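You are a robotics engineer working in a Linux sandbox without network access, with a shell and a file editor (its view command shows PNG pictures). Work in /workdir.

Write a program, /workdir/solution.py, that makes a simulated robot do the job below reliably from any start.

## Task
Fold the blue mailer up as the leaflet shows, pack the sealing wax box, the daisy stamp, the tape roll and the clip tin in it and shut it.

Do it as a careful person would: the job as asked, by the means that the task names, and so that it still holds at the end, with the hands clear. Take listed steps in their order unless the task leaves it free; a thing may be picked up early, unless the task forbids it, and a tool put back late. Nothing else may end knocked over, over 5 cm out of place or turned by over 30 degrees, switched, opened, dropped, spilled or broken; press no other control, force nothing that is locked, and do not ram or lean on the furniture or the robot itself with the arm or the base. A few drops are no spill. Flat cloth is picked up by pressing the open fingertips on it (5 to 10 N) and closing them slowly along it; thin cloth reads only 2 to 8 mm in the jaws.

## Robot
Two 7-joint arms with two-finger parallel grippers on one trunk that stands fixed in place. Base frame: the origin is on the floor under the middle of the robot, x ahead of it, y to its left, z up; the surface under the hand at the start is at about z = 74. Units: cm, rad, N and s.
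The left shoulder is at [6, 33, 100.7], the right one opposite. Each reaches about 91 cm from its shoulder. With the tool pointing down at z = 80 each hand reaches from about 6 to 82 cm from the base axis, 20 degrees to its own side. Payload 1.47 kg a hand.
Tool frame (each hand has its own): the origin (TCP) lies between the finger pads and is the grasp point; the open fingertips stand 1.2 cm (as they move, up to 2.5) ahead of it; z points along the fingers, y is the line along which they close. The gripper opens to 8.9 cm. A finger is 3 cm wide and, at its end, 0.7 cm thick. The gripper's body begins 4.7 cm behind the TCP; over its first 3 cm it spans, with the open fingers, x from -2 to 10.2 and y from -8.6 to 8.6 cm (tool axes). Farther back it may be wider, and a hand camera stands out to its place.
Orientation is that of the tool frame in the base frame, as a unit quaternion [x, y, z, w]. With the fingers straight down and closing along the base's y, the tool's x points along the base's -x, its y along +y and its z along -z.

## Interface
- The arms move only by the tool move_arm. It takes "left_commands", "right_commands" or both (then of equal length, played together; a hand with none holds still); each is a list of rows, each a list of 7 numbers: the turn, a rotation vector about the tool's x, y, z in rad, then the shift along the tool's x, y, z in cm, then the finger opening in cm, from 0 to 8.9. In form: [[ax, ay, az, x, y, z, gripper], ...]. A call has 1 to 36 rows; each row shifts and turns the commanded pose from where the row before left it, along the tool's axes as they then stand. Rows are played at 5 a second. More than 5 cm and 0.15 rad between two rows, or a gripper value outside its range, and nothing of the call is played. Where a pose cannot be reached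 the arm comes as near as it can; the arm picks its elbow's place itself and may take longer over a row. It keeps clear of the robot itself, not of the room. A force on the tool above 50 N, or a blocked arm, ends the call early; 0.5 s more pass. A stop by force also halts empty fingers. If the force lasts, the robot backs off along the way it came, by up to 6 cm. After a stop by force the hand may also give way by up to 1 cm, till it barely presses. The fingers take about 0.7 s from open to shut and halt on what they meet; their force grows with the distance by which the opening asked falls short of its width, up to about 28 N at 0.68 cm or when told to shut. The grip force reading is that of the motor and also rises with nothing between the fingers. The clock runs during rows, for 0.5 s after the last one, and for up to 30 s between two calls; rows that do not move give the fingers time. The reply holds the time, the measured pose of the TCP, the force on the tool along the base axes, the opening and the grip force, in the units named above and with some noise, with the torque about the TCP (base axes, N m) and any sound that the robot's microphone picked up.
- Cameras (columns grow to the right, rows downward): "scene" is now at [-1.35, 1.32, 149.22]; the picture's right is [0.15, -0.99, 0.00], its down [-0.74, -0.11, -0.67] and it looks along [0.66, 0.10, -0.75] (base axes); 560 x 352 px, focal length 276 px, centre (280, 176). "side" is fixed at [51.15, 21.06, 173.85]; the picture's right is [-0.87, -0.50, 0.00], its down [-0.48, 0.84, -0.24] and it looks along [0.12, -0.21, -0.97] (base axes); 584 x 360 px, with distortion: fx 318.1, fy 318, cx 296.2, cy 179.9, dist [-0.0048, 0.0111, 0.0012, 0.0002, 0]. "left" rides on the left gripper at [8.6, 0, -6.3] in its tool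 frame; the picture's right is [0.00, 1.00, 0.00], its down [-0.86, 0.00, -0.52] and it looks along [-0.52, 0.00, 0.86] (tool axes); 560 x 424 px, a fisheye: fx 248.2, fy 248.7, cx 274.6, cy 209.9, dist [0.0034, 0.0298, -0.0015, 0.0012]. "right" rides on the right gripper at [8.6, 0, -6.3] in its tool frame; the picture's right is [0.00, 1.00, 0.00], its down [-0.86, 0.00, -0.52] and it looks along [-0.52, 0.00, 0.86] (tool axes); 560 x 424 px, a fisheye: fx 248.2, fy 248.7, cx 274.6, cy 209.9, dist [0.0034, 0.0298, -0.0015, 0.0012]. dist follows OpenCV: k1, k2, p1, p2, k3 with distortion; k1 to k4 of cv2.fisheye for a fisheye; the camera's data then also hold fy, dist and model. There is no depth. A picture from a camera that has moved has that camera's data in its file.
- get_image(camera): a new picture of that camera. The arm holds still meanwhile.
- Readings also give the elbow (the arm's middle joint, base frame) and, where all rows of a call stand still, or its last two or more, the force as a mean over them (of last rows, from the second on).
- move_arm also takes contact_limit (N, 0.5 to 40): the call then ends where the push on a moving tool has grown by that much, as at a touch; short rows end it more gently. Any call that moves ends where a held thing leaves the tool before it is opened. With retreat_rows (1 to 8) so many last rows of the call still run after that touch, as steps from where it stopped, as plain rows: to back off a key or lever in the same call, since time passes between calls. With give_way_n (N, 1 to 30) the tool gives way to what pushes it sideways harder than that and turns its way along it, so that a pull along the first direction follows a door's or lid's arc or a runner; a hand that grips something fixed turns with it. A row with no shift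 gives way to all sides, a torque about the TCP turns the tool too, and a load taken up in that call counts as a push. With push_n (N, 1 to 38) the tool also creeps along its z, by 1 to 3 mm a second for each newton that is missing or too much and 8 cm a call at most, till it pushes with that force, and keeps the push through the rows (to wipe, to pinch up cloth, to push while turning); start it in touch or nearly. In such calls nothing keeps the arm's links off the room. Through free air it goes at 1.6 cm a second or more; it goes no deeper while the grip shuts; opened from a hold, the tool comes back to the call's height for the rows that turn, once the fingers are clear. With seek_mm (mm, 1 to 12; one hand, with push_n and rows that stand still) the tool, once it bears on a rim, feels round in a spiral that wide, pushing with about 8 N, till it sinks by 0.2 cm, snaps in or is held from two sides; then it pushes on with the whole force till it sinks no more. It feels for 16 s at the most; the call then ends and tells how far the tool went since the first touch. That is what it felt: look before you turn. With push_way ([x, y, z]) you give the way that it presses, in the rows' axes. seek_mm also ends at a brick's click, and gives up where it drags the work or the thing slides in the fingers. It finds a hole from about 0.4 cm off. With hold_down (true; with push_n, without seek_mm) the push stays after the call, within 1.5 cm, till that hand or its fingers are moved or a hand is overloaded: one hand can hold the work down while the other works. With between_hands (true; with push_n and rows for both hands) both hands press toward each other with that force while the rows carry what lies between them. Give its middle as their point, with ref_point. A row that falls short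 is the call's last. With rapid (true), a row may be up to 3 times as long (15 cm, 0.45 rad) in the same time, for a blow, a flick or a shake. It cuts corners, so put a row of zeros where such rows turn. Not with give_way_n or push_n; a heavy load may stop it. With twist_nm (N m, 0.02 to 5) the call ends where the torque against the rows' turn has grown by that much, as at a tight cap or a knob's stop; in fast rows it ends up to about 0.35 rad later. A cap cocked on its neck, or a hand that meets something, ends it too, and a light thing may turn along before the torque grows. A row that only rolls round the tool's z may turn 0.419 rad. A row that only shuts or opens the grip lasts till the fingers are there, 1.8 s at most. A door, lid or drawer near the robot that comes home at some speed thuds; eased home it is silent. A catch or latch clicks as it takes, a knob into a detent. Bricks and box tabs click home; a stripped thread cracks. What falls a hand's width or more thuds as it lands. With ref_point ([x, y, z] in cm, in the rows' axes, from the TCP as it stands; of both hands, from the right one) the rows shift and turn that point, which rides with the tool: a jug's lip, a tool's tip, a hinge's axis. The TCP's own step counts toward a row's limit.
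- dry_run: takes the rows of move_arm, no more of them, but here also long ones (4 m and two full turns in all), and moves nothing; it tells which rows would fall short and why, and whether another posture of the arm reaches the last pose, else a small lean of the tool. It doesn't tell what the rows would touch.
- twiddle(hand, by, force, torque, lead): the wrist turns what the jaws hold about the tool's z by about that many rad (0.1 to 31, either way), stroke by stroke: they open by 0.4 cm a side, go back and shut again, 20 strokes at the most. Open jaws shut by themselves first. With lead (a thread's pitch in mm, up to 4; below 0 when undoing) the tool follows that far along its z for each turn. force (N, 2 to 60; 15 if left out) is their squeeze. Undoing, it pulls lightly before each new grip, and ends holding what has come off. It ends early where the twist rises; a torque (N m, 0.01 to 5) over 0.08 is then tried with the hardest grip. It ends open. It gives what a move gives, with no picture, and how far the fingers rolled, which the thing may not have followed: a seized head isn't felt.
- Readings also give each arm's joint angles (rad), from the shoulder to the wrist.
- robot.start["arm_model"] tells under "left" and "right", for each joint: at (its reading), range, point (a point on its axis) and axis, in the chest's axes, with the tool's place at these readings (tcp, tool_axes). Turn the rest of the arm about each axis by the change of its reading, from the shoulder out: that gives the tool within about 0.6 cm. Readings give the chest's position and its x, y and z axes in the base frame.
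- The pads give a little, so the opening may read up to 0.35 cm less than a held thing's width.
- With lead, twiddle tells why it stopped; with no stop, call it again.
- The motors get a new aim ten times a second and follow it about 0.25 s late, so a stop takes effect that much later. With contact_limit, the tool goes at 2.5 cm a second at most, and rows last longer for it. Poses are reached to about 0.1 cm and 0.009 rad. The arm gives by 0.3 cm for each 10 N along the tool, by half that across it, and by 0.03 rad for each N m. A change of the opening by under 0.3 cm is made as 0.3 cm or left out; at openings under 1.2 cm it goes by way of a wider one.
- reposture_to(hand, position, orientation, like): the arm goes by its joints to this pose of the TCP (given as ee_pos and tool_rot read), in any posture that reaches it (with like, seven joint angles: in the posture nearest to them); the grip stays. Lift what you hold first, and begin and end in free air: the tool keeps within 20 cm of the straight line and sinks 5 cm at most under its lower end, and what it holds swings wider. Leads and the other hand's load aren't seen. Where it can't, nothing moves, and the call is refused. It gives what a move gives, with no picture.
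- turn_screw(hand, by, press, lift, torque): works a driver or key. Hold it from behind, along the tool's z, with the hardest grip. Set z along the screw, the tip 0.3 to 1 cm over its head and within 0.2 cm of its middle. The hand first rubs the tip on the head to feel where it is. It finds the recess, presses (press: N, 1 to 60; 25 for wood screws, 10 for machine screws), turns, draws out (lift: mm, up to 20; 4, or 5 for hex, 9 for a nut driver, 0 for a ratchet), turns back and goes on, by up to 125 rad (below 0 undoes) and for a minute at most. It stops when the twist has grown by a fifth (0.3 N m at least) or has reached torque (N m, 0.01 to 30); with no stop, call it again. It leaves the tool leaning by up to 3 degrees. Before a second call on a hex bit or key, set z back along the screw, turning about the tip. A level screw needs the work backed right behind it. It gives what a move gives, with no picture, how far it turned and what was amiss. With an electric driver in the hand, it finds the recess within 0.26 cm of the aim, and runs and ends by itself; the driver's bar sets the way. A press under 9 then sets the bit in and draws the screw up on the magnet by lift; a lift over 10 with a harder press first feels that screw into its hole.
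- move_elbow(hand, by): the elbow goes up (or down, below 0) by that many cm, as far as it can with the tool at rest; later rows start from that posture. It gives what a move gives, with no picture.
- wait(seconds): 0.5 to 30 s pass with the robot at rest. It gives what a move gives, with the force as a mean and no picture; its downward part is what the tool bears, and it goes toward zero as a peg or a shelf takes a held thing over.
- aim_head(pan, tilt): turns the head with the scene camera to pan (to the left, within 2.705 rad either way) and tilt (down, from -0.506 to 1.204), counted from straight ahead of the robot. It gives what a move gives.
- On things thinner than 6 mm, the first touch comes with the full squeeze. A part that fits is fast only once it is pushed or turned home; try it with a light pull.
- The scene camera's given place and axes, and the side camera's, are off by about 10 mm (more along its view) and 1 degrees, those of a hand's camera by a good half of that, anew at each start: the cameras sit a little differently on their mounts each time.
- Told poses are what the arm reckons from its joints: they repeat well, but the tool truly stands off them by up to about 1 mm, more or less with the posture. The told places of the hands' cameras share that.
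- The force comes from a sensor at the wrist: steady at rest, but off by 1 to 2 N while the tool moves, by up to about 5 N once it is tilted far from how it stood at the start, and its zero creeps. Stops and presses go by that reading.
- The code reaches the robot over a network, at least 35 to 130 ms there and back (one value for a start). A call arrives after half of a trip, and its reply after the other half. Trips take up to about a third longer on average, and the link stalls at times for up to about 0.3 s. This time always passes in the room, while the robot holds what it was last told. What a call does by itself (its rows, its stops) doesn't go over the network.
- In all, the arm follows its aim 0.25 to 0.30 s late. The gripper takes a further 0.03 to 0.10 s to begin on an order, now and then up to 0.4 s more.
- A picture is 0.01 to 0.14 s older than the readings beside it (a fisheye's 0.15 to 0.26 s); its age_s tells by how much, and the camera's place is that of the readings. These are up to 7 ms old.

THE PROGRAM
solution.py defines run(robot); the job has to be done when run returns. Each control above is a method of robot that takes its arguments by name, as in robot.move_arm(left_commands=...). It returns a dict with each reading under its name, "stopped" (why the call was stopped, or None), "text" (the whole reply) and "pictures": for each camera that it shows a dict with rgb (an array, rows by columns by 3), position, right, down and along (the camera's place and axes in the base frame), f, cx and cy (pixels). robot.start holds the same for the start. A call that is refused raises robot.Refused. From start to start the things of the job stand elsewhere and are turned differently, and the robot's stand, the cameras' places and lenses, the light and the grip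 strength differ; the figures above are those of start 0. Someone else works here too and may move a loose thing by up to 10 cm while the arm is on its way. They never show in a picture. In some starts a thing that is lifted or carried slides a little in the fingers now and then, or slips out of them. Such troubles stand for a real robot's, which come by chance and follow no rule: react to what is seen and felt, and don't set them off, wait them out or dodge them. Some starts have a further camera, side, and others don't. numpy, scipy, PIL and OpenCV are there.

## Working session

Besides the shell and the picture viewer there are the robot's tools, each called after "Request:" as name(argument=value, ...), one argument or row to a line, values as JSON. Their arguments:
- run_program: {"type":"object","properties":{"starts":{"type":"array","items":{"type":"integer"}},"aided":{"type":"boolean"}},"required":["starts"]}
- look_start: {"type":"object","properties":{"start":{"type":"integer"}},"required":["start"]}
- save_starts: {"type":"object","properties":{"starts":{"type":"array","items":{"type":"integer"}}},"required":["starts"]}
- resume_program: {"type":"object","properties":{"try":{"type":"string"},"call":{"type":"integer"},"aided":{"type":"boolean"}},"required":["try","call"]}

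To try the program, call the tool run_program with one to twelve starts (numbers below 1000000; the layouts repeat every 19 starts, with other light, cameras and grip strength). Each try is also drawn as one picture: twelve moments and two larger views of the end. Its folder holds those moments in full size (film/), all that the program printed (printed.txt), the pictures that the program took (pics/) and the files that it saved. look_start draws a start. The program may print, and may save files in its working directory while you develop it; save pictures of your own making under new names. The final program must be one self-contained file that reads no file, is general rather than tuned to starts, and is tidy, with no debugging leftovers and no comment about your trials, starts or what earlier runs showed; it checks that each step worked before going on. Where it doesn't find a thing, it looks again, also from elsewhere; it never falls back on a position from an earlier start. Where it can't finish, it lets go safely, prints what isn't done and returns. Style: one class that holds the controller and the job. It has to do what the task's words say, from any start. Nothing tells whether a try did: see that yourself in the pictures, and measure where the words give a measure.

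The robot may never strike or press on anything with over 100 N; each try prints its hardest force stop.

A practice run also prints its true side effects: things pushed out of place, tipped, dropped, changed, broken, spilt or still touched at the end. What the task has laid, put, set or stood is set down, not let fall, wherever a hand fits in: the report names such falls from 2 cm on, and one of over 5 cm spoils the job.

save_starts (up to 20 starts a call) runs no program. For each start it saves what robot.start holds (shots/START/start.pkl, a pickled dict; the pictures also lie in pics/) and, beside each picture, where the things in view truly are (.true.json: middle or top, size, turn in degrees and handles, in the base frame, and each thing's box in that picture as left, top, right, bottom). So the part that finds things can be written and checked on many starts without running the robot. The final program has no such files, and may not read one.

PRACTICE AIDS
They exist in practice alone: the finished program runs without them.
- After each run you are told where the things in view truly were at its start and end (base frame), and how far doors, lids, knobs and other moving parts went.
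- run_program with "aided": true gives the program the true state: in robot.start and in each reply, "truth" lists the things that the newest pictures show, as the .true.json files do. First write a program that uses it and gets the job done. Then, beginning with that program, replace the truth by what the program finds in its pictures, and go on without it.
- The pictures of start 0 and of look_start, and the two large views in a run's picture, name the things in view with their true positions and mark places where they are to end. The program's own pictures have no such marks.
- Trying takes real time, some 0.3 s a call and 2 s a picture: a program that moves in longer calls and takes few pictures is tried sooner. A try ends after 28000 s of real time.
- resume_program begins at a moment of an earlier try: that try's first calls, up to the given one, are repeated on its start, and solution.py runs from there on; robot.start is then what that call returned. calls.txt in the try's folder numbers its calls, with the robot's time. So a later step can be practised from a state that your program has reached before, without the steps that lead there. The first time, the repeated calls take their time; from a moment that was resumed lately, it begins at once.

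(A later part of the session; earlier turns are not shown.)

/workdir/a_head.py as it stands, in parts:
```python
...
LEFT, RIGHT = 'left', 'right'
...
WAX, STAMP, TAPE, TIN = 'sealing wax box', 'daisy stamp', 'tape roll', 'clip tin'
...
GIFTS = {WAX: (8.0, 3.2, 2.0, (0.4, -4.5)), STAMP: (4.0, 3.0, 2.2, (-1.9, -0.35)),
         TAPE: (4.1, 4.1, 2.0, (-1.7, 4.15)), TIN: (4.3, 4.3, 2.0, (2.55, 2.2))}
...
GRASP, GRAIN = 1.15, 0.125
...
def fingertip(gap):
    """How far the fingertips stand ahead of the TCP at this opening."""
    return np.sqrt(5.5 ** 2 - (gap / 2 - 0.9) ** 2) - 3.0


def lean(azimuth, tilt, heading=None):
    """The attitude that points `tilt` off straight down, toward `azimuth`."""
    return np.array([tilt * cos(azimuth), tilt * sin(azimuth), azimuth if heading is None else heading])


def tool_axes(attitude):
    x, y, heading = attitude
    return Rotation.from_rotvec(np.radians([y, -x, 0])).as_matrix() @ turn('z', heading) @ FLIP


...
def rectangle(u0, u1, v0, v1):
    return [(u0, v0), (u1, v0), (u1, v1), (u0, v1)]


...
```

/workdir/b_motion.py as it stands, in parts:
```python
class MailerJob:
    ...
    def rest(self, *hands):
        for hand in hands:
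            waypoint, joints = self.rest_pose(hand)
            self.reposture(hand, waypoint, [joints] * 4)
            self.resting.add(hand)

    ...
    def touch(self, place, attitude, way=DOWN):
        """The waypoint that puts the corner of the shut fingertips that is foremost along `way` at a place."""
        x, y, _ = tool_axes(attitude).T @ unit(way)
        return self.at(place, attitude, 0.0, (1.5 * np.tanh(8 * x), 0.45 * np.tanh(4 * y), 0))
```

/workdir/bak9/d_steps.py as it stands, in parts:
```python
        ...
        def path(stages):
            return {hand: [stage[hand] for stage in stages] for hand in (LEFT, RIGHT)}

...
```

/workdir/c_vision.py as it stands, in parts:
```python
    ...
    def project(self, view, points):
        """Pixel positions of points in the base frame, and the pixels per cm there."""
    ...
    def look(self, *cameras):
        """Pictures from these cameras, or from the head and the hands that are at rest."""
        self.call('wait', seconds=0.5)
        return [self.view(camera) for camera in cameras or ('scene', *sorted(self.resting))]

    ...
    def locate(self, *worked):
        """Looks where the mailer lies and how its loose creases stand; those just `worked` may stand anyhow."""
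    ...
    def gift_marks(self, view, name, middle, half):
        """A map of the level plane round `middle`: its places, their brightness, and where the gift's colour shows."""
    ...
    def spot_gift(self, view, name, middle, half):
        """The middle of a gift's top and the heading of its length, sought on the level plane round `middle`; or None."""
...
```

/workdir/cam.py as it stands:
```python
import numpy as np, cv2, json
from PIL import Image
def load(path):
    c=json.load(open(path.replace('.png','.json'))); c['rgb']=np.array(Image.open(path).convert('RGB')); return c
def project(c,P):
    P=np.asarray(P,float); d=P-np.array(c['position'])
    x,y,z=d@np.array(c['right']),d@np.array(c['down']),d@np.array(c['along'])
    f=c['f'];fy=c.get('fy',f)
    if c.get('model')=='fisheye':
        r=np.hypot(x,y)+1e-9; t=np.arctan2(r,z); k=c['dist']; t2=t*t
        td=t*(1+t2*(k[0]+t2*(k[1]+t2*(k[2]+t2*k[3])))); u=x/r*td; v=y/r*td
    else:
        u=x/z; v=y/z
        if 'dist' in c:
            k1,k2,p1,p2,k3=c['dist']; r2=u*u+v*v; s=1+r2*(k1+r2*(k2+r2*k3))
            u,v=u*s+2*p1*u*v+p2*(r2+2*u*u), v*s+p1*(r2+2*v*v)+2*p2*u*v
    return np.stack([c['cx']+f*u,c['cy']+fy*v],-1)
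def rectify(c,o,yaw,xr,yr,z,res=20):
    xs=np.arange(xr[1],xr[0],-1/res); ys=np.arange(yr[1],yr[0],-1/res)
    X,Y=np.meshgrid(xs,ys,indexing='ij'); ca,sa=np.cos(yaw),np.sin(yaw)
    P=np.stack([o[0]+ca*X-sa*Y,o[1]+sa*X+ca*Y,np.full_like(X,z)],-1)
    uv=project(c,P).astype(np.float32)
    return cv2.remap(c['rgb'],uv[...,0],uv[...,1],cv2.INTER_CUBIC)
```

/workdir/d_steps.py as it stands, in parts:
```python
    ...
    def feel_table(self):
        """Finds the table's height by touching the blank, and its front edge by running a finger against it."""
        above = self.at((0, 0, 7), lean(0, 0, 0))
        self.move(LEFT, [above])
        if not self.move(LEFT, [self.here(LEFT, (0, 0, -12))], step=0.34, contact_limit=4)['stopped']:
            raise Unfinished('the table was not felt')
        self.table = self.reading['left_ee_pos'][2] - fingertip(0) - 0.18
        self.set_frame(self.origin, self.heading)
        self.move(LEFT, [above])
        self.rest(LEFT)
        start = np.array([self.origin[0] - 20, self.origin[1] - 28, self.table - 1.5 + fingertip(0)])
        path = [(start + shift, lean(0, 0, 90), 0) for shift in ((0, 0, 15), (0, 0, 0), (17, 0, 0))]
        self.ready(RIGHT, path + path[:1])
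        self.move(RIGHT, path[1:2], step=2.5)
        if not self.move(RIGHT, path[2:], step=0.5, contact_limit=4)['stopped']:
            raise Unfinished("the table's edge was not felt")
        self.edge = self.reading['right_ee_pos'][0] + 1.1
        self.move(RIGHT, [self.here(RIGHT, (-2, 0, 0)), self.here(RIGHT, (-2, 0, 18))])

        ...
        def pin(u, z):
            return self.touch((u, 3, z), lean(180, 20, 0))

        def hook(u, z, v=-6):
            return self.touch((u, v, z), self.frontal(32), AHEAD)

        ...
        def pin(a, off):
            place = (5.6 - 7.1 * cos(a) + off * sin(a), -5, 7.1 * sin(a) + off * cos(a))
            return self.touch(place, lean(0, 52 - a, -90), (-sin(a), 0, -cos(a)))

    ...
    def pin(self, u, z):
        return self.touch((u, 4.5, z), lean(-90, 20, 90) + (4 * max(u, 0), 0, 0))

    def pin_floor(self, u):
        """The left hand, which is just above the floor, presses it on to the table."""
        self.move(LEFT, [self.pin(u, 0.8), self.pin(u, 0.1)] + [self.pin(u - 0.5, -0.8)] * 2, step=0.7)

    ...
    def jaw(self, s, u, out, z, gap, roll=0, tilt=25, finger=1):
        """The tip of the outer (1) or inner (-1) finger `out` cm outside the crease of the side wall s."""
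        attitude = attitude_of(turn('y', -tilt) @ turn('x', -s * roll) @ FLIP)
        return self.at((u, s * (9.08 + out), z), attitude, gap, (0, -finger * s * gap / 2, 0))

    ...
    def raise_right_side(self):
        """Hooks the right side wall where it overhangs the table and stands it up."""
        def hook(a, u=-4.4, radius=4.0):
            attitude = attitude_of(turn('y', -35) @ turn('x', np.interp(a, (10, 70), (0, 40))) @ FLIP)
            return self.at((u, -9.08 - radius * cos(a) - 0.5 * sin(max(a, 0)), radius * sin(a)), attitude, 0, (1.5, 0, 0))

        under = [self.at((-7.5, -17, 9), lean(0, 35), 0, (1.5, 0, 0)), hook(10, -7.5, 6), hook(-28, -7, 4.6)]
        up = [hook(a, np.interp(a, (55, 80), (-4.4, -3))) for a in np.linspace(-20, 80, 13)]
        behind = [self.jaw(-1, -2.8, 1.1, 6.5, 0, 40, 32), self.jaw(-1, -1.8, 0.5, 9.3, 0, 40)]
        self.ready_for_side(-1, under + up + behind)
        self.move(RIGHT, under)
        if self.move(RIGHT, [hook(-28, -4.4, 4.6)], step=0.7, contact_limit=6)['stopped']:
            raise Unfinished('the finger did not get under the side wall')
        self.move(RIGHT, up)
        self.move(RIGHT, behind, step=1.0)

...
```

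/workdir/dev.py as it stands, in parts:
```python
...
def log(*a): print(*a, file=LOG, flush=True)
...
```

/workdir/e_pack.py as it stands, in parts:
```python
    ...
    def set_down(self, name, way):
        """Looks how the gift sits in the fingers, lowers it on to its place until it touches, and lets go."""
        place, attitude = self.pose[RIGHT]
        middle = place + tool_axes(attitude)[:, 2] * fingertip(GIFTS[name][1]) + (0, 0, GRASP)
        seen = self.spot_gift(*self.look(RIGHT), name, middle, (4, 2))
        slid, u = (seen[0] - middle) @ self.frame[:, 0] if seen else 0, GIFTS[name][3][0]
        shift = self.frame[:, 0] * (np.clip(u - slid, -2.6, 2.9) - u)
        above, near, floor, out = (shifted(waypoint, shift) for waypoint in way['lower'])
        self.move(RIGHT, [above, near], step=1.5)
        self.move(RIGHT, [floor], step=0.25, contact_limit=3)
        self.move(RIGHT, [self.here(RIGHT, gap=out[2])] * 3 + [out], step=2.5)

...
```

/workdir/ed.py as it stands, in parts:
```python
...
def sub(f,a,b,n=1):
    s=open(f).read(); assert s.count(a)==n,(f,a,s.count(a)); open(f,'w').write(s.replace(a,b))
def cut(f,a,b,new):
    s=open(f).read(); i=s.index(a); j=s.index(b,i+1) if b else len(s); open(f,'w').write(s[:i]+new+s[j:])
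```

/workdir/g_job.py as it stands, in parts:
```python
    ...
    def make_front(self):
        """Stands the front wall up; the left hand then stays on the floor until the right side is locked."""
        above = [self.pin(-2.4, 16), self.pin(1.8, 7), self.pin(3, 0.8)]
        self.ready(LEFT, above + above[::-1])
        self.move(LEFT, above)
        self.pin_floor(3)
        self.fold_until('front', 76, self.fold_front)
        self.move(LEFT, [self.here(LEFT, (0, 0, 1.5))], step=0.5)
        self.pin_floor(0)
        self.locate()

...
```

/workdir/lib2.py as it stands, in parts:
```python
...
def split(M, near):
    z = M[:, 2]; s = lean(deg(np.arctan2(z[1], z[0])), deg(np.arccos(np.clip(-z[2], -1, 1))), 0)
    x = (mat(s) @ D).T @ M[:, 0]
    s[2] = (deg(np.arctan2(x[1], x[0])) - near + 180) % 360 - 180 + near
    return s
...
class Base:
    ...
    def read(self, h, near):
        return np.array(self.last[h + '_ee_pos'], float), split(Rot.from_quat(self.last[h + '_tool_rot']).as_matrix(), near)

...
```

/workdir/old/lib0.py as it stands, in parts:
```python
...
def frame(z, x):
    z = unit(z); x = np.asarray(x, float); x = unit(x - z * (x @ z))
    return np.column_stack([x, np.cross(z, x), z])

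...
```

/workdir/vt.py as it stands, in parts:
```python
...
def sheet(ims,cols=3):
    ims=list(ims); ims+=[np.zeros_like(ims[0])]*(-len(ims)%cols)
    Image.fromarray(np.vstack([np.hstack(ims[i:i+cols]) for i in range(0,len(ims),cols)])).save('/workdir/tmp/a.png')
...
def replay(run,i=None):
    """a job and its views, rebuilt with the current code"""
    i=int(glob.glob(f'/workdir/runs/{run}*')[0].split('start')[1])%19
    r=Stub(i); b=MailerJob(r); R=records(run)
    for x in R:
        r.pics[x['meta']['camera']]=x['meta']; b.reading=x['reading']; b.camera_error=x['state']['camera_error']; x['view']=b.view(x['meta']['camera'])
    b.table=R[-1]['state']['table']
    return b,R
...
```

```bash
cd /workdir && cat dev.py mk final exp.py ed.py an.py dry.py vt.py tmp/h4.py; ls runs | tail -15
```

```text
import sys, pickle, time, base64
np.set_printoptions(precision=2, suppress=True, linewidth=200)
L, R = LEFT, RIGHT
LOG = open('log.txt', 'w')
def log(*a): print(*a, file=LOG, flush=True)
fmt = lambda v: '[' + ' '.join(f'{x:.1f}' for x in v) + ']'
class Dev(MailerJob):
    def __init__(self, robot):
        self.n = 0; self.T = {}; self.old = {}
        self.resumed = 'arm_model' not in robot.start or robot.start['clock'] > 1
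        if 'arm_model' not in robot.start: robot.start['arm_model'] = ARM_MODEL
        super().__init__(robot); self.keep(robot.start)
    def keep(self, r):
        for t in r.get('truth', []) or []: self.T[t['name']] = t
    def who(self):
        f = sys._getframe(2)
        while f.f_code.co_name in ('move', 'move_both', 'reposture', 'ready', 'rest', 'call', 'pic'): f = f.f_back
        return f.f_code.co_name
    def tip(self, h):
        M = Rotation.from_quat(self.reading[h + '_tool_rot']).as_matrix()
        p = np.array(self.reading[h + '_ee_pos']) + M[:, 2] * fingertip(self.reading[h + '_finger_gap'])
        return self.frame.T @ (p - self.origin)
    def call(self, name, **kw):
        try: r = super().call(name, **kw)
        except self.robot.Refused as e:
            log('REFUSED', name, str(e)[:200]); raise
        self.n += 1; self.keep(r)
        if name == 'reposture_to':
            h = kw['hand']; d = np.abs(np.array(r[h + '_joint angles']) - kw['like']).max()
            if sys._getframe(2).f_code.co_name != 'rest': log(f"#{self.n} {self.who()} ready {h[0]} {fmt(kw['like'])} off {d:.1f} cost {fmt(self.plan_note)}", r['stopped'] or '')
            elif d > .3 or r['stopped']: log(f'#{self.n} rest {h} off {d:.1f}', r['stopped'])
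        if name == 'move_arm' or (name == 'wait' and kw['seconds'] > 1):
            self.say(self.who() if name == 'move_arm' else 'wait', [h for h in (L, R) if h + '_commands' in kw])
            extra = [l for l in r['text'].split('\n') if not l.startswith(('clock', 'left_', 'right_', 'chest', 'head pan', 'hardest', 'stops so', 'truth')) and 'joints allow' not in l]
            if extra: log('   !!', ' / '.join(extra)[:260], [fmt(r[h + '_joint angles']) for h in (L, R) if 'short' in r['text']])
        return r
    def say(self, tag='', hands=(L, R)):
        r = self.reading
        s = ' '.join(f"{h[0].upper()}{fmt(self.tip(h))} F{fmt(self.frame.T @ np.array(r[h + '_wrist_force']))}" + (f" g{r[h + '_finger_gap']}" if r[h + '_finger_gap'] > .05 else '') for h in hands)
        now = {t['name'][12:]: t['now'] for t in r.get('truth', []) if 'now' in t}
        ch = {k: v for k, v in now.items() if abs(v - self.old.get(k, 0)) > 1.4}; self.old.update(ch)
        ang = ', '.join(f"{k} {v:.0f}" for k, v in ch.items()).replace('left ', 'L').replace('right ', 'R').replace(' wall', '')
        m = [t for t in r.get('truth', []) if t['name'] == 'blue mailer']
        ms = f"{fmt(self.frame.T @ (np.array(m[0]['centre']) - self.origin))} y{(m[0]['yaw'] + 90 - self.heading + 180) % 360 - 180:.0f} t{m[0]['tilt']}" if m else ''
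        for t in r.get('truth', []):
            if t['name'] in GIFTS:
                p = np.array(t['centre']); was = self.old.get(t['name'], p); self.old[t['name']] = p
                if np.linalg.norm(p - was) > .25:
                    q = Rotation.from_quat(r['right_tool_rot']).as_matrix().T @ (p - r['right_ee_pos'])
                    ang += f" <{t['name'][:5]} {'tool' + fmt(q) if np.linalg.norm(q) < 6 else fmt(p)} t{t['tilt']}>"
        log(f"#{self.n} {tag}: {s} | {ms} {ang}")
    def pic(self, *cams):
        for c in cams: r = self.call('get_image', camera=c)
        return r
    def spot_gift(self, view, name, middle, half):
        t = self.T.get(name)
        if 'fake' in vars(self.robot): return [middle, 0] if half == (4, 2) else [self.origin, 0] if half == (8, 10) else [np.r_[t['centre'][:2], middle[2]], t['yaw']]
        self.scores = []; r = super().spot_gift(view, name, middle, half)
        log(f'#{self.n} spot', name[:5], half, 'NONE' if r is None else f"err {fmt(r[0] - (*t['centre'][:2], t['foot_top_z'][1]))} {(r[1] - t['yaw'] + 90) % 180 - 90:.0f} from middle {fmt(r[0] - middle)}" if t else r, np.array(self.scores), t and (t['centre'], t['yaw'], t['tilt']))
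        return r
    def holds(self, name): return 'fake' in vars(self.robot) or super().holds(name)
    def fit_gift(self, *a):
        r = super().fit_gift(*a); self.scores.append(r[0]); return r
    def fit(self, *a, **k):
        if 'fake' in vars(self.robot): p = self.true_pose(); self.set_frame(p, p[2]); return 1
        s = super().fit(*a, **k); self.shares.append(s); return s
    def search(self, *a):
        if 'fake' not in vars(self.robot): super().search(*a)
    def scan(self, *a):
        if 'fake' not in vars(self.robot): super().scan(*a)
    def gifts(self):
        self.pic('scene')
        log('gifts', [(n[:5], fmt(self.frame.T @ (self.T[n]['centre'] - self.origin)), round(self.T[n]['yaw'] - self.heading), self.T[n]['tilt']) for n in GIFTS])
    def pivots(self):
        self.pic('side')
        for n, t in self.T.items():
            if 'pivot' in t: log(n, self.frame.T @ (t['pivot'] - self.origin), self.frame.T @ (t['centre'] - self.origin), t['now'], t['shut_open'], [self.frame.T @ (h - self.origin) for h in t.get('handles', [])])
    def view(self, camera):
        v = super().view(camera)
        if 'fake' in vars(self.robot): return v
        rec = dict(meta={k: x for k, x in v.items() if k not in ('rgb', 'blue', 'blueness', 'open')}, sum=int(v['rgb'].sum()), reading={k: x for k, x in self.reading.items() if k not in ('pictures', 'truth', 'text', 'arm_model')},
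                   n=self.n, tag=getattr(self, 'tag', ''), T=self.T, state={k: getattr(self, k) for k in ('angles', 'origin', 'heading', 'table', 'camera_error')})
        open('views.txt', 'ab').write(base64.b64encode(pickle.dumps(rec)) + b'\n')
        return v
    def true_pose(self):
        m = self.T['blue mailer']; return np.array([*m['centre'][:2], (m['yaw'] + 180) % 360 - 90])
    def true_angles(self):
        names = {'front wall': 'front', 'back wall': 'back', 'tuck flap': 'tuck'}
        return {names.get(n[12:], n[12:].replace('outer ', '')): t['now'] for n, t in self.T.items() if 'now' in t}
    def locate(self, *worked):
        self.tag = 'locate ' + ' '.join(worked); self.shares = []
        try: super().locate(*worked)
        finally:
            self.tag = ''
            if 'blue mailer' in self.T:
                ta = self.true_angles(); e = np.r_[self.origin[:2], self.heading] - self.true_pose()
                off = ' '.join(f"{n.replace('right ', 'R').replace('left ', 'L')}:{a:.0f}/{ta[n]:.0f}" for n, a in self.angles.items() if n in ta and (n in worked or (n not in self.locked and abs(a - ta[n]) > (15 if 'ear' in n or 'wing' in n else 3))))
                log(f'#{self.n} locate', fmt(np.r_[self.origin[:2], self.heading]), 'err', fmt(e), np.array(self.shares), off, f"t={self.reading['clock']:.0f}")
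            else: log(f'#{self.n} locate', fmt(np.r_[self.origin[:2], self.heading]), np.array(self.shares), {n: round(self.angles[n]) for n in worked}, f"t={self.reading['clock']:.0f}")
    def pack_gifts(self):
        super().pack_gifts()
        if self.T: self.gifts()
    def let_go(self):
        import traceback; log('STOP', traceback.format_exc()[-500:].replace('\n', ' | ')); self.say('STOP'); self.pic('scene', 'left', 'right'); super().let_go()
    def steps(self):
        def wrap(step):
            def go():
                name = step.__name__
                if 'fake' not in vars(self.robot): open(f'state_{name}.txt', 'wb').write(base64.b64encode(pickle.dumps((name, {k: v for k, v in vars(self).items() if k not in SKIP}))))
                log(f'== {name} after call {self.n}'); step()
                if name == 'prepare': log('table', self.table, 'edge', self.edge, 'lane', self.lane)
            return go
        S = super().steps(); names = [s.__name__ for _, s in S]
        return [(n, wrap(s)) for n, s in S[names.index(self.first) if self.first else 0:names.index(LAST) + 1]]

SKIP = ('robot', 'reading', 'arms', 'resumed', 'first')
def run(robot):
    b = Dev(robot); b.first = None; b.shares = []
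    assert b.resumed == bool(STATE)
    if b.resumed:
        b.first, state = pickle.loads(base64.b64decode(STATE)); vars(b).update(state); b.keep(robot.start)
    b.run()
    if b.T: log('END', {k: v for k, v in b.true_angles().items() if k in ('lid', 'tuck') or 'wing' in k}, b.reading['clock'])
#!/bin/bash
# ./mk            fresh build;  ./mk RUN STAGE   build that resumes at this stage of that run
cd /workdir; cat a_head.py b_motion.py c_vision.py d_steps.py e_pack.py f_shut.py g_job.py dev.py armmodel.py exp.py > solution.py
if [ -n "$2" ]; then d=$(ls -d runs/$1*); [ -f $d/state_$2.txt ] || { echo NO STATE; echo "raise SystemExit" > solution.py; exit 1; }; echo "STATE = '$(cat $d/state_$2.txt)'" >> solution.py; echo $d $(grep "^== $2 " $d/log.txt); else echo "STATE = None" >> solution.py; fi
python3 -m py_compile solution.py
#!/bin/bash
cd /workdir; cat a_head.py b_motion.py c_vision.py d_steps.py e_pack.py f_shut.py g_job.py z_main.py | grep -v '#dev$' > solution.py; python3 -m py_compile solution.py
LAST = 'shut'
import os; os.chdir('/workdir')
def sub(f,a,b,n=1):
    s=open(f).read(); assert s.count(a)==n,(f,a,s.count(a)); open(f,'w').write(s.replace(a,b))
def cut(f,a,b,new):
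    s=open(f).read(); i=s.index(a); j=s.index(b,i+1) if b else len(s); open(f,'w').write(s[:i]+new+s[j:])
"""anomalies in logs: python3 an.py 056"""
import sys,glob,re,numpy as np
for d in sorted(glob.glob(f'/workdir/runs/{sys.argv[1]}*')):
    L=open(d+'/log.txt').read().split('\n'); print('==',d.split('/')[-1],[l for l in L if l.startswith('END')][:1] if '-e' in sys.argv else '')
    cnt={}; prev=None
    for i,l in enumerate(L):
        why=None
        if l.startswith('REFUSED') or l.startswith('STOP'): why='x'
        elif l.startswith('   !!'):
            if 'as much as was asked' in l or l.strip().startswith('!! heard: click') and 'stopped' not in l: pass
            else: why='x'; l=L[i-1][:150]+'\n'+l[:170]
        elif l.startswith('#') and ' locate ' in l:
            m=re.search(r'err \[(.*?)\] \[(.*?)\]',l) 
            if m:
                e=np.abs(np.array(m[1].split(),float)); s=np.array(m[2].split(),float)
                if e[:2].max()>.45 or e[2]>1.6 or len(s)>1 or s.min()<.78: why='x'
        elif l.startswith('#') and ' spot ' in l:
            m=re.search(r'err \[(.*?)\]',l)
            if 'NONE' in l or (m and np.abs(np.array(m[1].split(),float)).max()>.7): why='x'
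        elif l.startswith('#') and ' | ' in l:
            tag=l.split()[1][:-1]
            F=max([np.linalg.norm(np.array(f.split(),float)) for f in re.findall(r'F\[(.*?)\]',l)],default=0)
            if F>22: why='x'
            m=re.search(r'\| \[(.*?)\] y(-?\d+) t(\d+)',l)
            if m:
                p=np.r_[np.array(m[1].split(),float)[:2],float(m[2])/5]
                if prev is not None and np.linalg.norm(p-prev)>.9 and np.linalg.norm(p)>1.0 and tag not in('slide','carry','lower_lid','drag_to_edge','feel_table','prepare'): why='x'
                prev=p
            for g in re.findall(r'<(\w+) +(tool)?\[(.*?)\] t(\d+)>',l):
                q=np.array(g[2].split(),float)
                if g[1] and (abs(q[0])>.45 or abs(q[2]-2.35)>.45 or int(g[3])>25) or (not g[1] and (tag in ('take','pack') or int(g[3])>3)): why='x'
        elif ' off ' in l and (float(l.split(' off ')[1].split()[0])>.5 or not l.rstrip().endswith(']')): why='x'
        m=re.match(r'#\d+ (\w+) ready (\w)',l)
        if m: cnt[m[1]]=cnt.get(m[1],0)+1
        if why: print('  ',l[:330])
    usual=dict(slide=4,crease_back=2,fold_back=2,fold_front=1,fold_ear=4,square_walls=2,drag_to_edge=0,take=4,fold_lid_wing=2,hold_lid=3,bend_tuck=1,tuck_in=1)
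    print('   counts',{k:cnt.get(k,0) for k,v in usual.items() if cnt.get(k,0)>v})
"""kinematic dry run: python3 dry.py edge Y [grep]"""
import sys,os,pickle,numpy as np,runpy,inspect,time
os.environ['OMP_NUM_THREADS']='1'
from scipy.spatial.transform import Rotation as Rot
from kin import *
A=arms(0)
class Dry:
    class Refused(Exception): pass
    def __init__(s,edge,Y):
        st=pickle.load(open('/workdir/shots/0/start.pkl','rb')); s.fake=1; s.pics=st['pictures']; s.lid=0; s.edge=edge; s.Y=Y; s.box=[edge+12,Y+1,12]
        s.q={h:np.array(st[h+'_joint angles']) for h in A}
        s.g={h:8.9 for h in A}; s.cmd={h:A[h].fk(s.q[h])[:2] for h in A}; s.start={**st,**s.reply()}
    def reply(s):
        r={'stopped':None,'text':'clock click','clock':0,'pictures':{},'truth':[{'name':'blue mailer','centre':[s.box[0],s.box[1],74.1],'yaw':s.box[2]-90,'tilt':0},{'name':'blue mailer lid','now':s.lid}]+[{'name':n,'centre':[62+4*(i%2*2-1),s.Y-37.5+5*(i//2*2-1),75.4],'foot_top_z':[74.4,76.4],'yaw':20,'tilt':0} for i,n in enumerate(('sealing wax box','daisy stamp','tape roll','clip tin'))]}
        for h in A:
            p,M=s.cmd[h]; r.update({h+'_ee_pos':list(p),h+'_tool_rot':list(Rot.from_matrix(M).as_quat()),h+'_wrist_force':[0,0,0],h+'_finger_gap':s.g[h],h+'_gripper_force':0,h+'_joint angles':list(s.q[h])})
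        return r
    def move_arm(s,left_commands=None,right_commands=None,**kw):
        st=inspect.stack(0); names=[f.function for f in st]
        for h,rows in (('left',left_commands),('right',right_commands)):
            p,M=s.cmd[h]
            for r in rows or []:
                assert np.linalg.norm(r[:3])<=.15 and np.linalg.norm(r[3:6])<=5
                p=p+M@np.array(r[3:6]); M=M@Rot.from_rotvec(r[:3]).as_matrix(); s.g[h]=r[6]
                s.q[h],e,_=A[h].ik(s.q[h],p,M)
                if e>.3: print('   short',names[3:6],h,round(e,1))
                if 'feel_table' in names and 'contact_limit' in kw and (p[0]>s.edge-1.1 if h=='right' else p[2]<76.7):
                    s.cmd[h]=(p,M); return dict(s.reply(),stopped='force')
            s.cmd[h]=(p,M)
        fr=[f.frame.f_locals for f in st if f.function in('slide','carry') and 'x' in f.frame.f_locals]
        if 'lower_lid' in names: s.lid=41
        if 'bend_tuck' in names: s.lid=56
        if fr: s.box=[fr[0]['x'],fr[0]['y'],fr[0]['heading']]
        return s.reply()
    def reposture_to(s,hand,position,orientation,like):
        s.cmd[hand]=(np.array(position,float),Rot.from_quat(orientation).as_matrix()); s.q[hand]=A[hand].ik(like,*s.cmd[hand])[0]
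        return s.reply()
    def get_image(s,camera): return {'truth':s.reply()['truth'],'pictures':s.pics}
    def aim_head(s,**k): return s.reply()
    def wait(s,seconds): return s.reply()
def go(a):
    d=f'/workdir/tmp/dry{a[0]}_{a[1]}'; os.makedirs(d,exist_ok=True); os.chdir(d); runpy.run_path('/workdir/solution.py')['run'](Dry(*a))
    out=[]
    for l in open('log.txt'):
        if ' ready ' in l:
            c=np.array(l.split('cost [')[1].split(']')[0].split(),float)
            if (c[:7].sum()>1.0 or c[7:].max()>1.2) if len(sys.argv)<2 else any(k in l for k in sys.argv[1:]): out.append(f'{a} {l.strip()}')
    return '\n'.join(out)
if __name__=='__main__':
    from multiprocessing import Pool
    print('cost: miss room ease wall inner low other | in out')
    with Pool(2) as P: print('\n'.join(P.map(go,eval(os.environ.get('S','[(47.8,12),(47.8,31),(47.8,18),(47.8,25),(52.8,25),(52.8,29)]')),1)))
"""offline vision stub"""
import sys,pickle,json,glob,time,os
sys.path.insert(0,'/workdir')
import cam
from PIL import Image
exec(''.join(open('/workdir/'+f).read() for f in ('a_head.py','b_motion.py','c_vision.py','d_steps.py','e_pack.py','f_shut.py','g_job.py')))
np.set_printoptions(precision=2,suppress=True,linewidth=200)
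class Stub:
    def __init__(s,i=0): s.start=pickle.load(open(f'/workdir/shots/{i}/start.pkl','rb')); s.pics=dict(s.start['pictures'])
    def get_image(s,camera): return {'pictures':{camera:s.pics[camera]}}
def truth(i):
    T={}
    for f in glob.glob(f'/workdir/shots/{i}/pics/*.true.json'):
        d=json.load(open(f)); T.update({t['name']:t for t in (d if isinstance(d,list) else d['things'])})
    return T
def loadpic(f):
    c=cam.load(f); return {k:(np.array(v) if isinstance(v,list) else v) for k,v in c.items()}
def overlay(b,v,zoom=1,crop=True,size=(560,424)):
    im=(255*(v['rgb']/255)**.7).astype(np.uint8); im[~v['open']]//=2
    px=b.project(v,b.rims()[0])[0]
    lo,hi=px.min(0)-12,px.max(0)+12
    z=min(size[0]/(hi-lo)[0],size[1]/(hi-lo)[1]) if crop else 1
    if not crop: lo=np.zeros(2)
    im=cv2.warpAffine(im,np.array([[z,0,-z*lo[0]],[0,z,-z*lo[1]]]),size,flags=cv2.INTER_CUBIC)
    for rim in np.split(np.rint(16*(px-lo)*z).astype(np.int32),np.cumsum(RIM_SIZES)[:-1]): cv2.polylines(im,[rim],True,(255,255,0),1,cv2.LINE_AA,4)
    return im
def sheet(ims,cols=3):
    ims=list(ims); ims+=[np.zeros_like(ims[0])]*(-len(ims)%cols)
    Image.fromarray(np.vstack([np.hstack(ims[i:i+cols]) for i in range(0,len(ims),cols)])).save('/workdir/tmp/a.png')
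import base64
def records(run):
    d=glob.glob(f'/workdir/runs/{run}*')[0]; R=[pickle.loads(base64.b64decode(l)) for l in open(d+'/views.txt','rb')]
    files=sorted(glob.glob(d+'/pics/*.png'),key=lambda f:int(os.path.basename(f).split('_')[0])); k=0
    for r in R:
        while True:
            f=files[k]; k+=1
            if f.endswith(r['meta']['camera']+'.png'):
                rgb=np.array(Image.open(f).convert('RGB'))
                if int(rgb.sum())==r['sum']: break
        r['meta']['rgb']=rgb; r['file']=f
    return R
def replay(run,i=None):
    """a job and its views, rebuilt with the current code"""
    i=int(glob.glob(f'/workdir/runs/{run}*')[0].split('start')[1])%19
    r=Stub(i); b=MailerJob(r); R=records(run)
    for x in R:
        r.pics[x['meta']['camera']]=x['meta']; b.reading=x['reading']; b.camera_error=x['state']['camera_error']; x['view']=b.view(x['meta']['camera'])
    b.table=R[-1]['state']['table']
    return b,R
NAMES={'front wall':'front','back wall':'back','tuck flap':'tuck'}
def tangles(T): return {NAMES.get(n[12:],n[12:].replace('outer ','')):t['now'] for n,t in T.items() if 'now' in t}
def tpose(T): m=T['blue mailer']; return np.array([*m['centre'][:2],(m['yaw']+180)%360-90])
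import sys; sys.path.insert(0,'/workdir')
from vt import *
for run in sys.argv[1:]:
    b,R=replay(run); log=open(glob.glob(f'/workdir/runs/{run}*')[0]+'/log.txt').read().split('\n')
    for l in log:
        if ' spot ' not in l: continue
        n=int(l.split()[0][1:]); name=[g for g in GIFTS if g[:4]==l.split()[2][:4]][0]; half=eval(l[l.index('('):l.index(')')+1])
        x=[r for r in R if r['n']==n][0]; t=x['T'].get(name); b.camera_error=x['state']['camera_error']
        if not t: continue
        top=np.array([*t['centre'][:2],t['foot_top_z'][1]]); r=b.spot_gift(x['view'],name,top if half[0]==4 else np.r_[x['state']['origin'][:2],top[2]] if half[0]==8 else np.r_[66,x['view']['position'][1],top[2]],half)
        print(run[4:],n,name[:4],half,'NONE' if r is None else (r[0]-top)[:2], '' if r is None or name in (TAPE,TIN) else round((r[1]-t['yaw']+90)%180-90),end=' | ' if half[0]!=8 else '\n')
054_start5
054_start6
055_start6
056_start1
056_start19
056_start26
056_start27
056_start30
056_start32
056_start34
056_start37
056_start47
056_start5
056_start54
056_start6
```

```bash
cd /workdir && mkdir -p bak10 && cp *.py bak10/ && grep -h "spot seali (4, 2)" runs/056*/log.txt | cut -c1-200; for r in 14 30 34; do d=$(ls -d runs/05*start$r | tail -1); echo $d; grep -n -i "moved\|someone" $d/* 2>/dev/null | grep -v views | head -3 | cut -c1-300; done; ls runs/056_start34
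```

```text
#211 spot seali (4, 2) err [-1.3 0.3 0.2] 1 from middle [-1.1 0.2 0.0] [0.76 0.76 0.76] ([54.8, 10.4, 82.6], -1.0, 0)
#218 spot seali (4, 2) err [-1.9 -0.0 -0.5] 0 from middle [-1.9 0.1 0.0] [0.68 0.68 0.68 0.68] ([54.6, 10.6, 82.8], 180.0, 8)
#210 spot seali (4, 2) err [-0.3 0.2 0.1] 0 from middle [-0.4 0.1 0.0] [0.91 0.91 0.91] ([54.5, 2.5, 82.7], 0.0, 0)
#212 spot seali (4, 2) err [-0.3 0.0 0.1] 1 from middle [-0.1 0.1 0.0] [0.86 0.86 0.86 0.86] ([57.4, 11.9, 82.6], -1.0, 0)
#207 spot seali (4, 2) err [-0.7 0.2 0.1] 2 from middle [-1.0 0.1 0.0] [0.83 0.83 0.83 0.83] ([54.4, 10.2, 82.7], -1.0, 1)
#198 spot seali (4, 2) err [-0.8 0.1 0.0] 2 from middle [-0.7 0.1 0.0] [0.85 0.85 0.85] ([54.7, 5.6, 82.7], 0.0, 0)
#213 spot seali (4, 2) err [-3.0 -0.0 -0.6] -0 from middle [-3.1 0.0 0.0] [0.58 0.58 0.61] ([57.1, 12.4, 82.7], -1.0, 8)
#229 spot seali (4, 2) err [-2.3 -0.0 -0.1] -0 from middle [-2.4 -0.0 0.0] [0.65 0.65 0.65] ([54.5, 14.4, 82.9], 179.0, 0)
#213 spot seali (4, 2) err [-0.5 0.0 0.0] -2 from middle [-0.6 0.0 0.0] [0.84 0.84 0.84] ([54.6, 10.6, 82.8], -1.0, 0)
#212 spot seali (4, 2) err [-0.5 0.2 0.1] -2 from middle [-0.5 0.2 0.0] [0.85 0.85 0.85 0.85] ([57.2, 10.5, 82.8], -1.0, 0)
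#199 spot seali (4, 2) err [-0.4 0.1 0.0] 2 from middle [-0.3 0.0 0.0] [0.87 0.87 0.87] ([54.8, 10.5, 82.8], 0.0, 1)
#219 spot seali (4, 2) err [-0.3 0.1 0.1] -0 from middle [-0.6 0.2 0.0] [0.92 0.92 0.92 0.92] ([54.4, 10.2, 82.8], -1.0, 0)
runs/054_start14
runs/056_start30
runs/056_start34
runs/056_start34/log.txt:221:REFUSED reposture_to it found no way there; nothing moved
runs/056_start34/log.txt:222:REFUSED reposture_to it found no way there; nothing moved
runs/056_start34/log.txt:223:REFUSED reposture_to it found no way there; nothing moved
calls.txt
film
film.png
log.txt
pics
printed.txt
solution.py
state_fold_lid_wings.txt
state_make_back.txt
state_make_front.txt
state_make_left_ears.txt
state_make_left_side.txt
state_make_right_ears.txt
state_make_right_side.txt
state_make_square.txt
state_pack_gifts.txt
state_prepare.txt
views.txt
```

```bash
cd /workdir && cat > tmp/h7.py <<'EOF'
import sys; sys.path.insert(0,'/workdir')
from vt import *
ims=[]
for run in sys.argv[1:]:
    b,R=replay(run); log=open(glob.glob(f'/workdir/runs/{run}*')[0]+'/log.txt').read().split('\n')
    l=[l for l in log if 'spot seali (4, 2)' in l][0]; n=int(l.split()[0][1:])
    x=[r for r in R if r['n']==n][0]; t=x['T'][WAX]; b.camera_error=x['state']['camera_error']
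    top=np.array([*t['centre'][:2],t['foot_top_z'][1]]); v=x['view']
    places,light,marks=b.gift_marks(v,WAX,top,(11,7))
    px=b.project(v,places)[0].astype(np.float32)
    rgb=cv2.remap(v['rgb'],px,None,cv2.INTER_LINEAR); rgb=(255*(rgb/255)**.6).astype(np.uint8)
    r=b.spot_gift(v,WAX,top,(4,2)); print(run,r[0]-top,v['position']-top,x['reading']['right_ee_pos']-top)
    m=np.repeat(marks[...,None],3,2).astype(np.uint8)*200
    for im in (rgb,m):
        im=cv2.resize(im,None,fx=2,fy=2,interpolation=cv2.INTER_NEAREST)
        for c,col in ((top,(0,255,0)),(r[0],(255,255,0))):
            a=((c[:2]-(4,1.6)-places[0,0,:2])/GRAIN*2).astype(int); e=((c[:2]+(4,1.6)-places[0,0,:2])/GRAIN*2).astype(int); cv2.rectangle(im,tuple(map(int,a)),tuple(map(int,e)),col,1)
        ims.append(im)
sheet(ims,4)
EOF
python3 tmp/h7.py 056_start37 056_start1 056_start34 056_start26 056_start30 056_start19
```

```text
056_start37 [-0.1  0.2  0. ] [-10.37   0.07   5.58] [-0.59  0.    1.3 ]
056_start1 [-0.72  0.12  0.  ] [-10.56   0.16   5.55] [-0.79  0.04  1.29]
056_start34 [-2.78  0.12  0.  ] [-10.57   0.03   4.28] [-0.49 -0.1   0.68]
056_start26 [0.04 0.19 0.  ] [-10.17   0.09   5.63] [-0.46  0.06  1.31]
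056_start30 [-0.32  0.16  0.  ] [-10.2    0.21   5.65] [-0.48  0.02  1.29]
056_start19 [-2.84 -0.13  0.  ] [-10.81  -0.05   4.34] [-0.8  -0.14  0.71]
```

View /workdir/tmp/a.png

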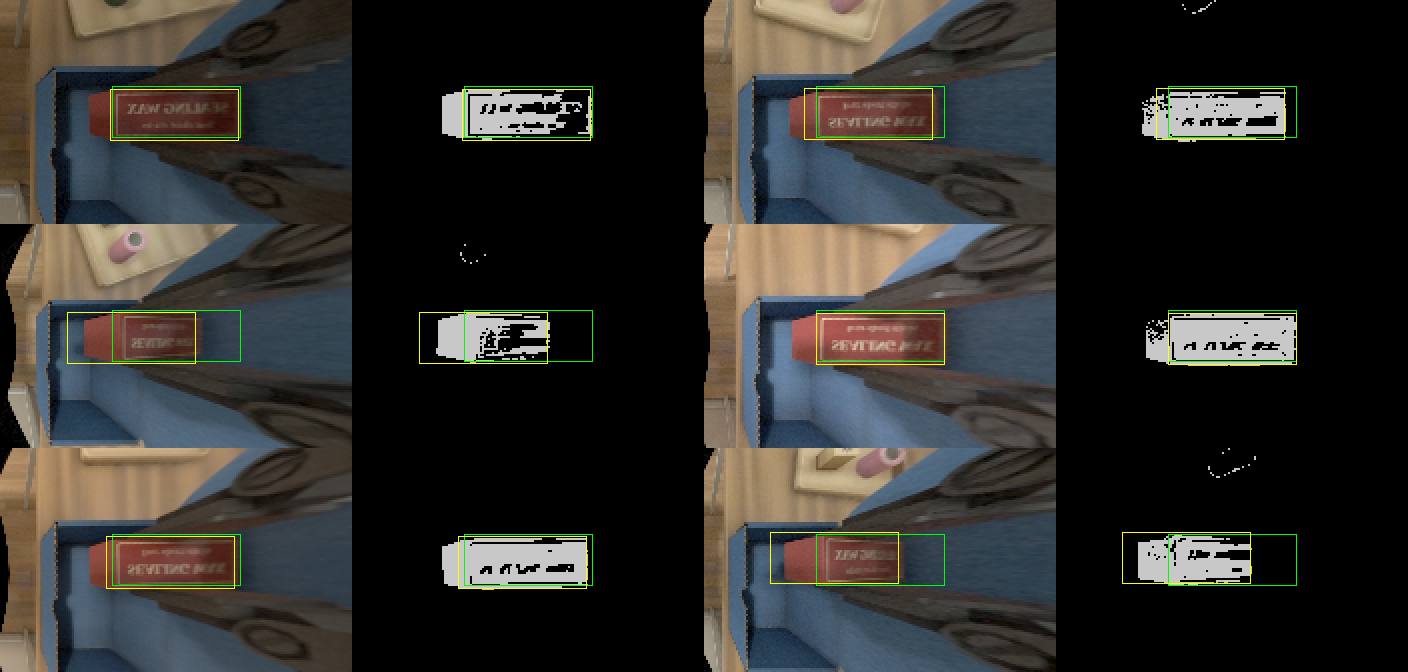

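```bash
cd /workdir && cat > tmp/e1.py <<'EOF'
from ed import *
cut('e_pack.py','''        place, attitude = self.pose[RIGHT]
        middle = place''','''        above, near, floor, out''','''        length, width, _, (u, _) = GIFTS[name]
        place, axes = self.pose[RIGHT][0], tool_axes(self.pose[RIGHT][1])
        tip = place + axes[:, 2] * fingertip(width)
        level = Rotation.from_rotvec(np.cross(axes @ tool_axes(way['reach'][0][1])[2], (0, 0, 1))).as_matrix()
        view, = self.look(RIGHT)
        view.update({key: level @ view[key] for key in ('right', 'down', 'along')}, position=tip + level @ (view['position'] - tip))
        seen = self.spot_gift(view, name, tip + (0, 0, GRASP), (4, 2))
        slid = (seen[0] - tip) @ self.frame[:, 0] if seen else 0
        shift = self.frame[:, 0] * (np.clip(u - slid, length / 2 - 4.7, 5 - length / 2) - u)
''')
sub('d_steps.py',"return self.touch((u, 4.5, z), lean(-90, 20, 90) + (4 * max(u, 0), 0, 0))","return self.touch((u, 4.5 + 0.3 * max(u, 0), z), lean(-90, 20, 90) + (2.4 * max(u, 0), 0, 0))")
sub('g_job.py',"[self.pin(-2.4, 16), self.pin(1.8, 7), self.pin(3, 0.8)]","[self.pin(-2.4, 16), self.pin(1.2, 7), self.pin(2.5, 0.8)]")
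sub('g_job.py',"self.pin_floor(3)","self.pin_floor(2.5)")
EOF
PYTHONPATH=. python3 tmp/e1.py && grep -n "fold_front\|pin_floor\|make_front" -A1 runs/056_start47/log.txt | cut -c1-260 | head -40; ./mk 056_start47 make_front
```

```text
53:== make_front after call 87
54:#88 make_front ready l [-0.1 -0.0 0.1 2.2 0.4 1.0 1.2] off 0.1 cost [0.0 0.0 0.0 0.0 0.0 0.0 0.0 0.1 0.1] 
55:#89 make_front: L[3.1 3.2 1.3] F[-0.1 0.6 0.1] | [0.1 -0.1 0.0] y1 t0 Lback ear -24
56:#90 pin_floor: L[3.1 3.2 0.6] F[-1.1 -0.4 14.6] | [0.1 -0.0 0.0] y1 t0 back 82
57:#91 fold_front ready r [1.1 0.3 0.1 2.2 -1.2 0.5 1.9] off 0.0 cost [0.0 0.0 0.0 0.0 0.0 0.0 0.0 0.3 0.3] 
58:#92 fold_front: R[-3.3 -4.4 2.0] F[-1.1 1.9 2.0] | [0.4 0.0 0.0] y2 t0 front 142, Rfront ear -9, Lfront ear -9
59-   !! stopped in row 30 (left hand): the force on the tool passed its limit at 50 N (the readings are from after the stop); the commanded pose is now the measured one []
60:#93 fold_front: L[3.1 3.2 0.6] F[-1.9 0.6 17.5] R[-2.9 -4.5 1.1] F[-4.8 -2.9 12.4] | [0.5 -0.1 0.0] y2 t0 front 155, Rfront ear -43, Lfront ear -43
61-#94 wait:  | [0.5 -0.1 0.0] y2 t0 front 158, Rfront ear -62, Lfront ear -62
62:#95 fold_front: R[-12.4 -9.6 11.0] F[-0.8 1.4 -0.9] | [0.5 -0.1 0.0] y2 t0 front 119, Lfront ear -33, Rfront ear -33
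63-#99 locate [51.7 20.4 -6.6] err [0.0 0.0 -0.6] [0.94] front:111/119 Rfront ear:0/-33 t=213
64:#100 make_front: L[2.3 3.1 1.1] F[0.3 0.0 0.2] | [-0.2 -0.0 0.0] y1 t0 front 93
65:#101 pin_floor: L[-0.0 3.1 0.6] F[-1.6 -0.6 18.3] | [-0.2 -0.0 0.0] y1 t0 
66-#104 locate [51.5 20.4 -6.6] err [-0.0 -0.0 -0.6] [0.96] Rfront ear:17/-33 t=218
runs/056_start47 == make_front after call 87
```

```bash
cd /workdir && for r in 5 47 54 1; do echo == $r; grep -A14 "^== make_right_side" runs/056_start$r/log.txt | cut -c1-230 | grep -v "ready"| head -12; done
```

```text
== 5
== make_right_side after call 132
#134 raise_right_side: R[-8.2 -13.2 -3.0] F[-0.3 -0.2 0.5] | [-0.0 -0.0 -0.1] y0 t0 
#135 raise_right_side: R[-5.7 -13.2 -3.0] F[-0.1 -0.1 -0.2] | [-0.0 -0.0 -0.1] y0 t0 
#136 raise_right_side: R[-4.4 -10.3 3.2] F[-2.5 -0.8 0.0] | [0.4 -0.0 -0.1] y3 t0 back 87, Router 83
#137 raise_right_side: R[-1.8 -9.7 9.3] F[-0.2 -0.4 0.3] | [1.0 0.0 -0.1] y8 t0 Rinner 3, Rwall top 4, Router 90
#138 roll_over: R[-0.2 -8.2 2.4] F[0.5 -1.6 2.8] g2.75 | [1.0 0.2 -0.1] y8 t0 Rfront ear 95, Rwall top 102, Rinner 51, Rback ear 93
#139 roll_over: R[-0.4 -8.6 2.9] F[-2.0 2.0 -3.9] g1.65 | [1.0 0.2 0.1] y8 t2 Rfront ear 90, Rwall top 86, Rinner 82, front 90, Rback ear 89, Louter 2
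#140 roll_over: R[2.3 -8.7 3.1] F[-6.6 -3.7 2.0] g1.52 | [1.6 0.3 -0.1] y12 t0 Rwall top 69, Rinner 111
#141 roll_over: R[2.4 -8.5 3.1] F[-10.5 -8.5 20.9] g0.97 | [2.6 0.4 -0.1] y5 t0 
#142 roll_over: R[2.5 -8.8 2.9] F[-0.6 2.9 -1.8] g1.28 | [2.6 0.3 -0.1] y4 t0 Rwall top 73, Rinner 105, front 84
#143 roll_over: R[2.5 -8.8 3.0] F[-2.6 0.6 0.3] g0.88 | [2.5 0.2 -0.1] y4 t0 Rinner 107
#144 roll_over: R[2.8 -8.7 2.0] F[-1.2 -0.9 9.2] g0.92 | [2.5 0.2 -0.1] y4 t0 Rinner 93, Rwall top 87
== 47
== make_right_side after call 133
#135 raise_right_side: R[-8.3 -13.2 -2.9] F[-0.2 1.6 -0.4] | [0.1 0.1 0.0] y-0 t0 
#136 raise_right_side: R[-5.7 -13.3 -2.9] F[-0.4 1.8 -0.3] | [0.1 0.1 0.0] y-0 t0 
#137 raise_right_side: R[-4.4 -10.3 3.3] F[-3.3 -0.7 -2.0] | [0.6 -0.0 0.0] y3 t0 back 88, Router 83
#138 raise_right_side: R[-1.9 -9.6 9.3] F[-0.2 -0.2 -1.5] | [1.1 0.0 0.0] y8 t0 Rinner 4, Rwall top 5, Router 90
#139 roll_over: R[-0.3 -8.2 2.3] F[0.2 1.3 -0.3] g2.72 | [1.0 0.2 0.0] y8 t0 Rfront ear 94, Rwall top 102, Rinner 51, Rback ear 92
   !! stopped in row 15 (right hand): the held thing left the tool; the commanded pose is now the measured one []
#140 roll_over: L[0.5 3.3 0.6] F[3.1 1.7 16.0] R[-0.2 -8.2 2.3] F[-1.9 -2.4 2.3] g2.77 | [1.1 0.1 0.0] y8 t0 
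#141 roll_over: R[-0.2 -8.6 2.8] F[-2.2 2.6 -5.2] g1.6 | [1.1 0.2 0.2] y7 t2 Rfront ear 91, Rwall top 84, Rinner 84, Rback ear 90, Louter 2
#142 roll_over: R[2.5 -8.7 3.1] F[-5.8 -2.2 2.4] g1.51 | [1.8 0.4 0.0] y12 t0 Rwall top 71, Rinner 109, back 87
#143 roll_over: R[2.5 -8.7 3.1] F[-13.3 -13.3 26.8] g1.51 | [1.8 0.4 0.0] y12 t0 
#144 roll_over: R[2.6 -8.8 2.7] F[-1.6 3.6 -4.6] g1.4 | [1.5 0.3 0.0] y10 t0 Rfront ear 90, Rwall top 74, Rinner 106, front 88
== 54
== make_right_side after call 122
#124 raise_right_side: R[-8.1 -13.2 -2.8] F[-0.3 0.4 -0.1] | [0.1 0.0 0.1] y1 t0 
#125 raise_right_side: R[-5.7 -13.1 -2.9] F[-0.2 0.2 0.1] | [0.1 0.0 0.1] y1 t0 
#126 raise_right_side: R[-4.4 -10.3 3.3] F[-3.4 -1.1 0.2] | [0.4 -0.1 0.1] y3 t0 back 89, Router 83
#127 raise_right_side: R[-1.8 -9.6 9.5] F[0.2 0.1 -0.2] | [1.0 -0.0 0.1] y8 t0 Rinner 3, Rwall top 4, Router 90
#128 roll_over: R[-0.3 -8.1 2.4] F[-0.4 -0.1 0.9] g2.71 | [1.0 0.1 0.1] y8 t0 Rwall top 102, Rinner 51, Rback ear 93
   !! stopped in row 15 (right hand): the held thing left the tool; the commanded pose is now the measured one []
#129 roll_over: L[0.4 3.1 0.7] F[0.5 0.8 16.8] R[-0.2 -8.2 2.3] F[-1.7 -2.1 1.8] g2.71 | [1.0 0.1 0.1] y8 t0 
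#130 roll_over: R[-0.2 -8.7 2.9] F[-2.1 1.2 -5.2] g1.52 | [1.0 0.1 0.3] y8 t1 Rfront ear 90, Rwall top 81, Rinner 90, Rback ear 90, Louter 2
#131 roll_over: R[2.5 -8.7 3.2] F[-4.4 -1.7 2.2] g1.32 | [1.4 0.2 0.1] y10 t0 Rwall top 72, Rinner 108, back 87
#132 roll_over: R[2.6 -8.6 2.9] F[-9.1 -10.1 20.6] g1.35 | [1.4 0.2 0.1] y10 t0 Rwall top 88, Rinner 92
   !! heard: click, click []
== 1
== make_right_side after call 133
#135 raise_right_side: R[-8.3 -13.2 -3.1] F[-1.0 0.7 1.9] | [-0.1 0.0 0.1] y0 t0 
#136 raise_right_side: R[-5.7 -13.2 -3.0] F[-0.6 0.6 1.7] | [-0.1 0.0 0.1] y0 t0 
#137 raise_right_side: R[-4.5 -10.2 3.2] F[-2.2 -2.1 1.9] | [0.3 0.1 0.1] y2 t0 Router 83
#138 raise_right_side: R[-1.8 -9.6 9.3] F[0.2 -1.4 1.4] | [1.0 0.2 0.1] y8 t0 Rinner 3, back 88, Rwall top 4, Router 90
#139 roll_over: R[-0.2 -8.1 2.3] F[-0.3 0.8 0.9] g2.73 | [0.9 0.3 0.1] y7 t0 Rinner 52, Rwall top 102, Rback ear 93
   !! stopped in row 15 (right hand): the held thing left the tool; the commanded pose is now the measured one []
#140 roll_over: L[0.1 3.3 0.6] F[-1.5 0.5 18.4] R[-0.2 -8.1 2.3] F[-1.5 -0.4 1.6] g2.76 | [0.9 0.3 0.1] y7 t0 
#141 roll_over: R[-0.0 -8.7 3.2] F[2.1 1.3 2.5] g1.43 | [0.8 0.3 0.1] y7 t0 Rfront ear 90, Rwall top 77, Rinner 95, Rback ear 90
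#142 roll_over: R[2.4 -8.7 3.0] F[-0.5 0.8 1.9] g1.27 | [1.2 0.2 0.1] y7 t0 Rwall top 73, Rinner 104
   !! stopped in row 4 (right hand): the held thing left the tool; the commanded pose is now the measured one []
#143 roll_over: L[0.1 3.3 0.6] F[0.6 1.0 17.6] R[2.4 -8.7 2.9] F[-2.6 0.8 3.5] g1.12 | [1.2 0.2 0.1] y7 t0 Rinner 106
```

```bash
cd /workdir && cat > tmp/e2.py <<'EOF'
from ed import *
sub('d_steps.py',"np.interp(a, (10, 70), (0, 40))","np.interp(a, (10, 75), (0, 48))")
sub('d_steps.py',"up = [hook(a, np.interp(a, (55, 80), (-4.4, -3))) for a in np.linspace(-20, 80, 13)]","up = [hook(a, np.interp(a, (70, 86), (-4.4, -3.8))) for a in np.linspace(-20, 86, 14)]")
sub('d_steps.py',"[self.jaw(-1, -2.8, 1.1, 6.5, 0, 40, 32), self.jaw(-1, -1.8, 0.5, 9.3, 0, 40)]","[self.jaw(-1, -3, 0.6, 6, 0, 48, 32), self.jaw(-1, -1.8, 0.5, 9.3, 0, 44)]")
sub('g_job.py',"""        self.rest(LEFT)
        self.locate()

    def make_left_ears""","""        self.rest(LEFT)
        self.locate('lid')

    def make_left_ears""")
EOF
PYTHONPATH=. python3 tmp/e2.py && echo "LAST = 'make_right_side'" > exp.py && ./mk 056_start47 make_front
```

```text
runs/056_start47 == make_front after call 87
```

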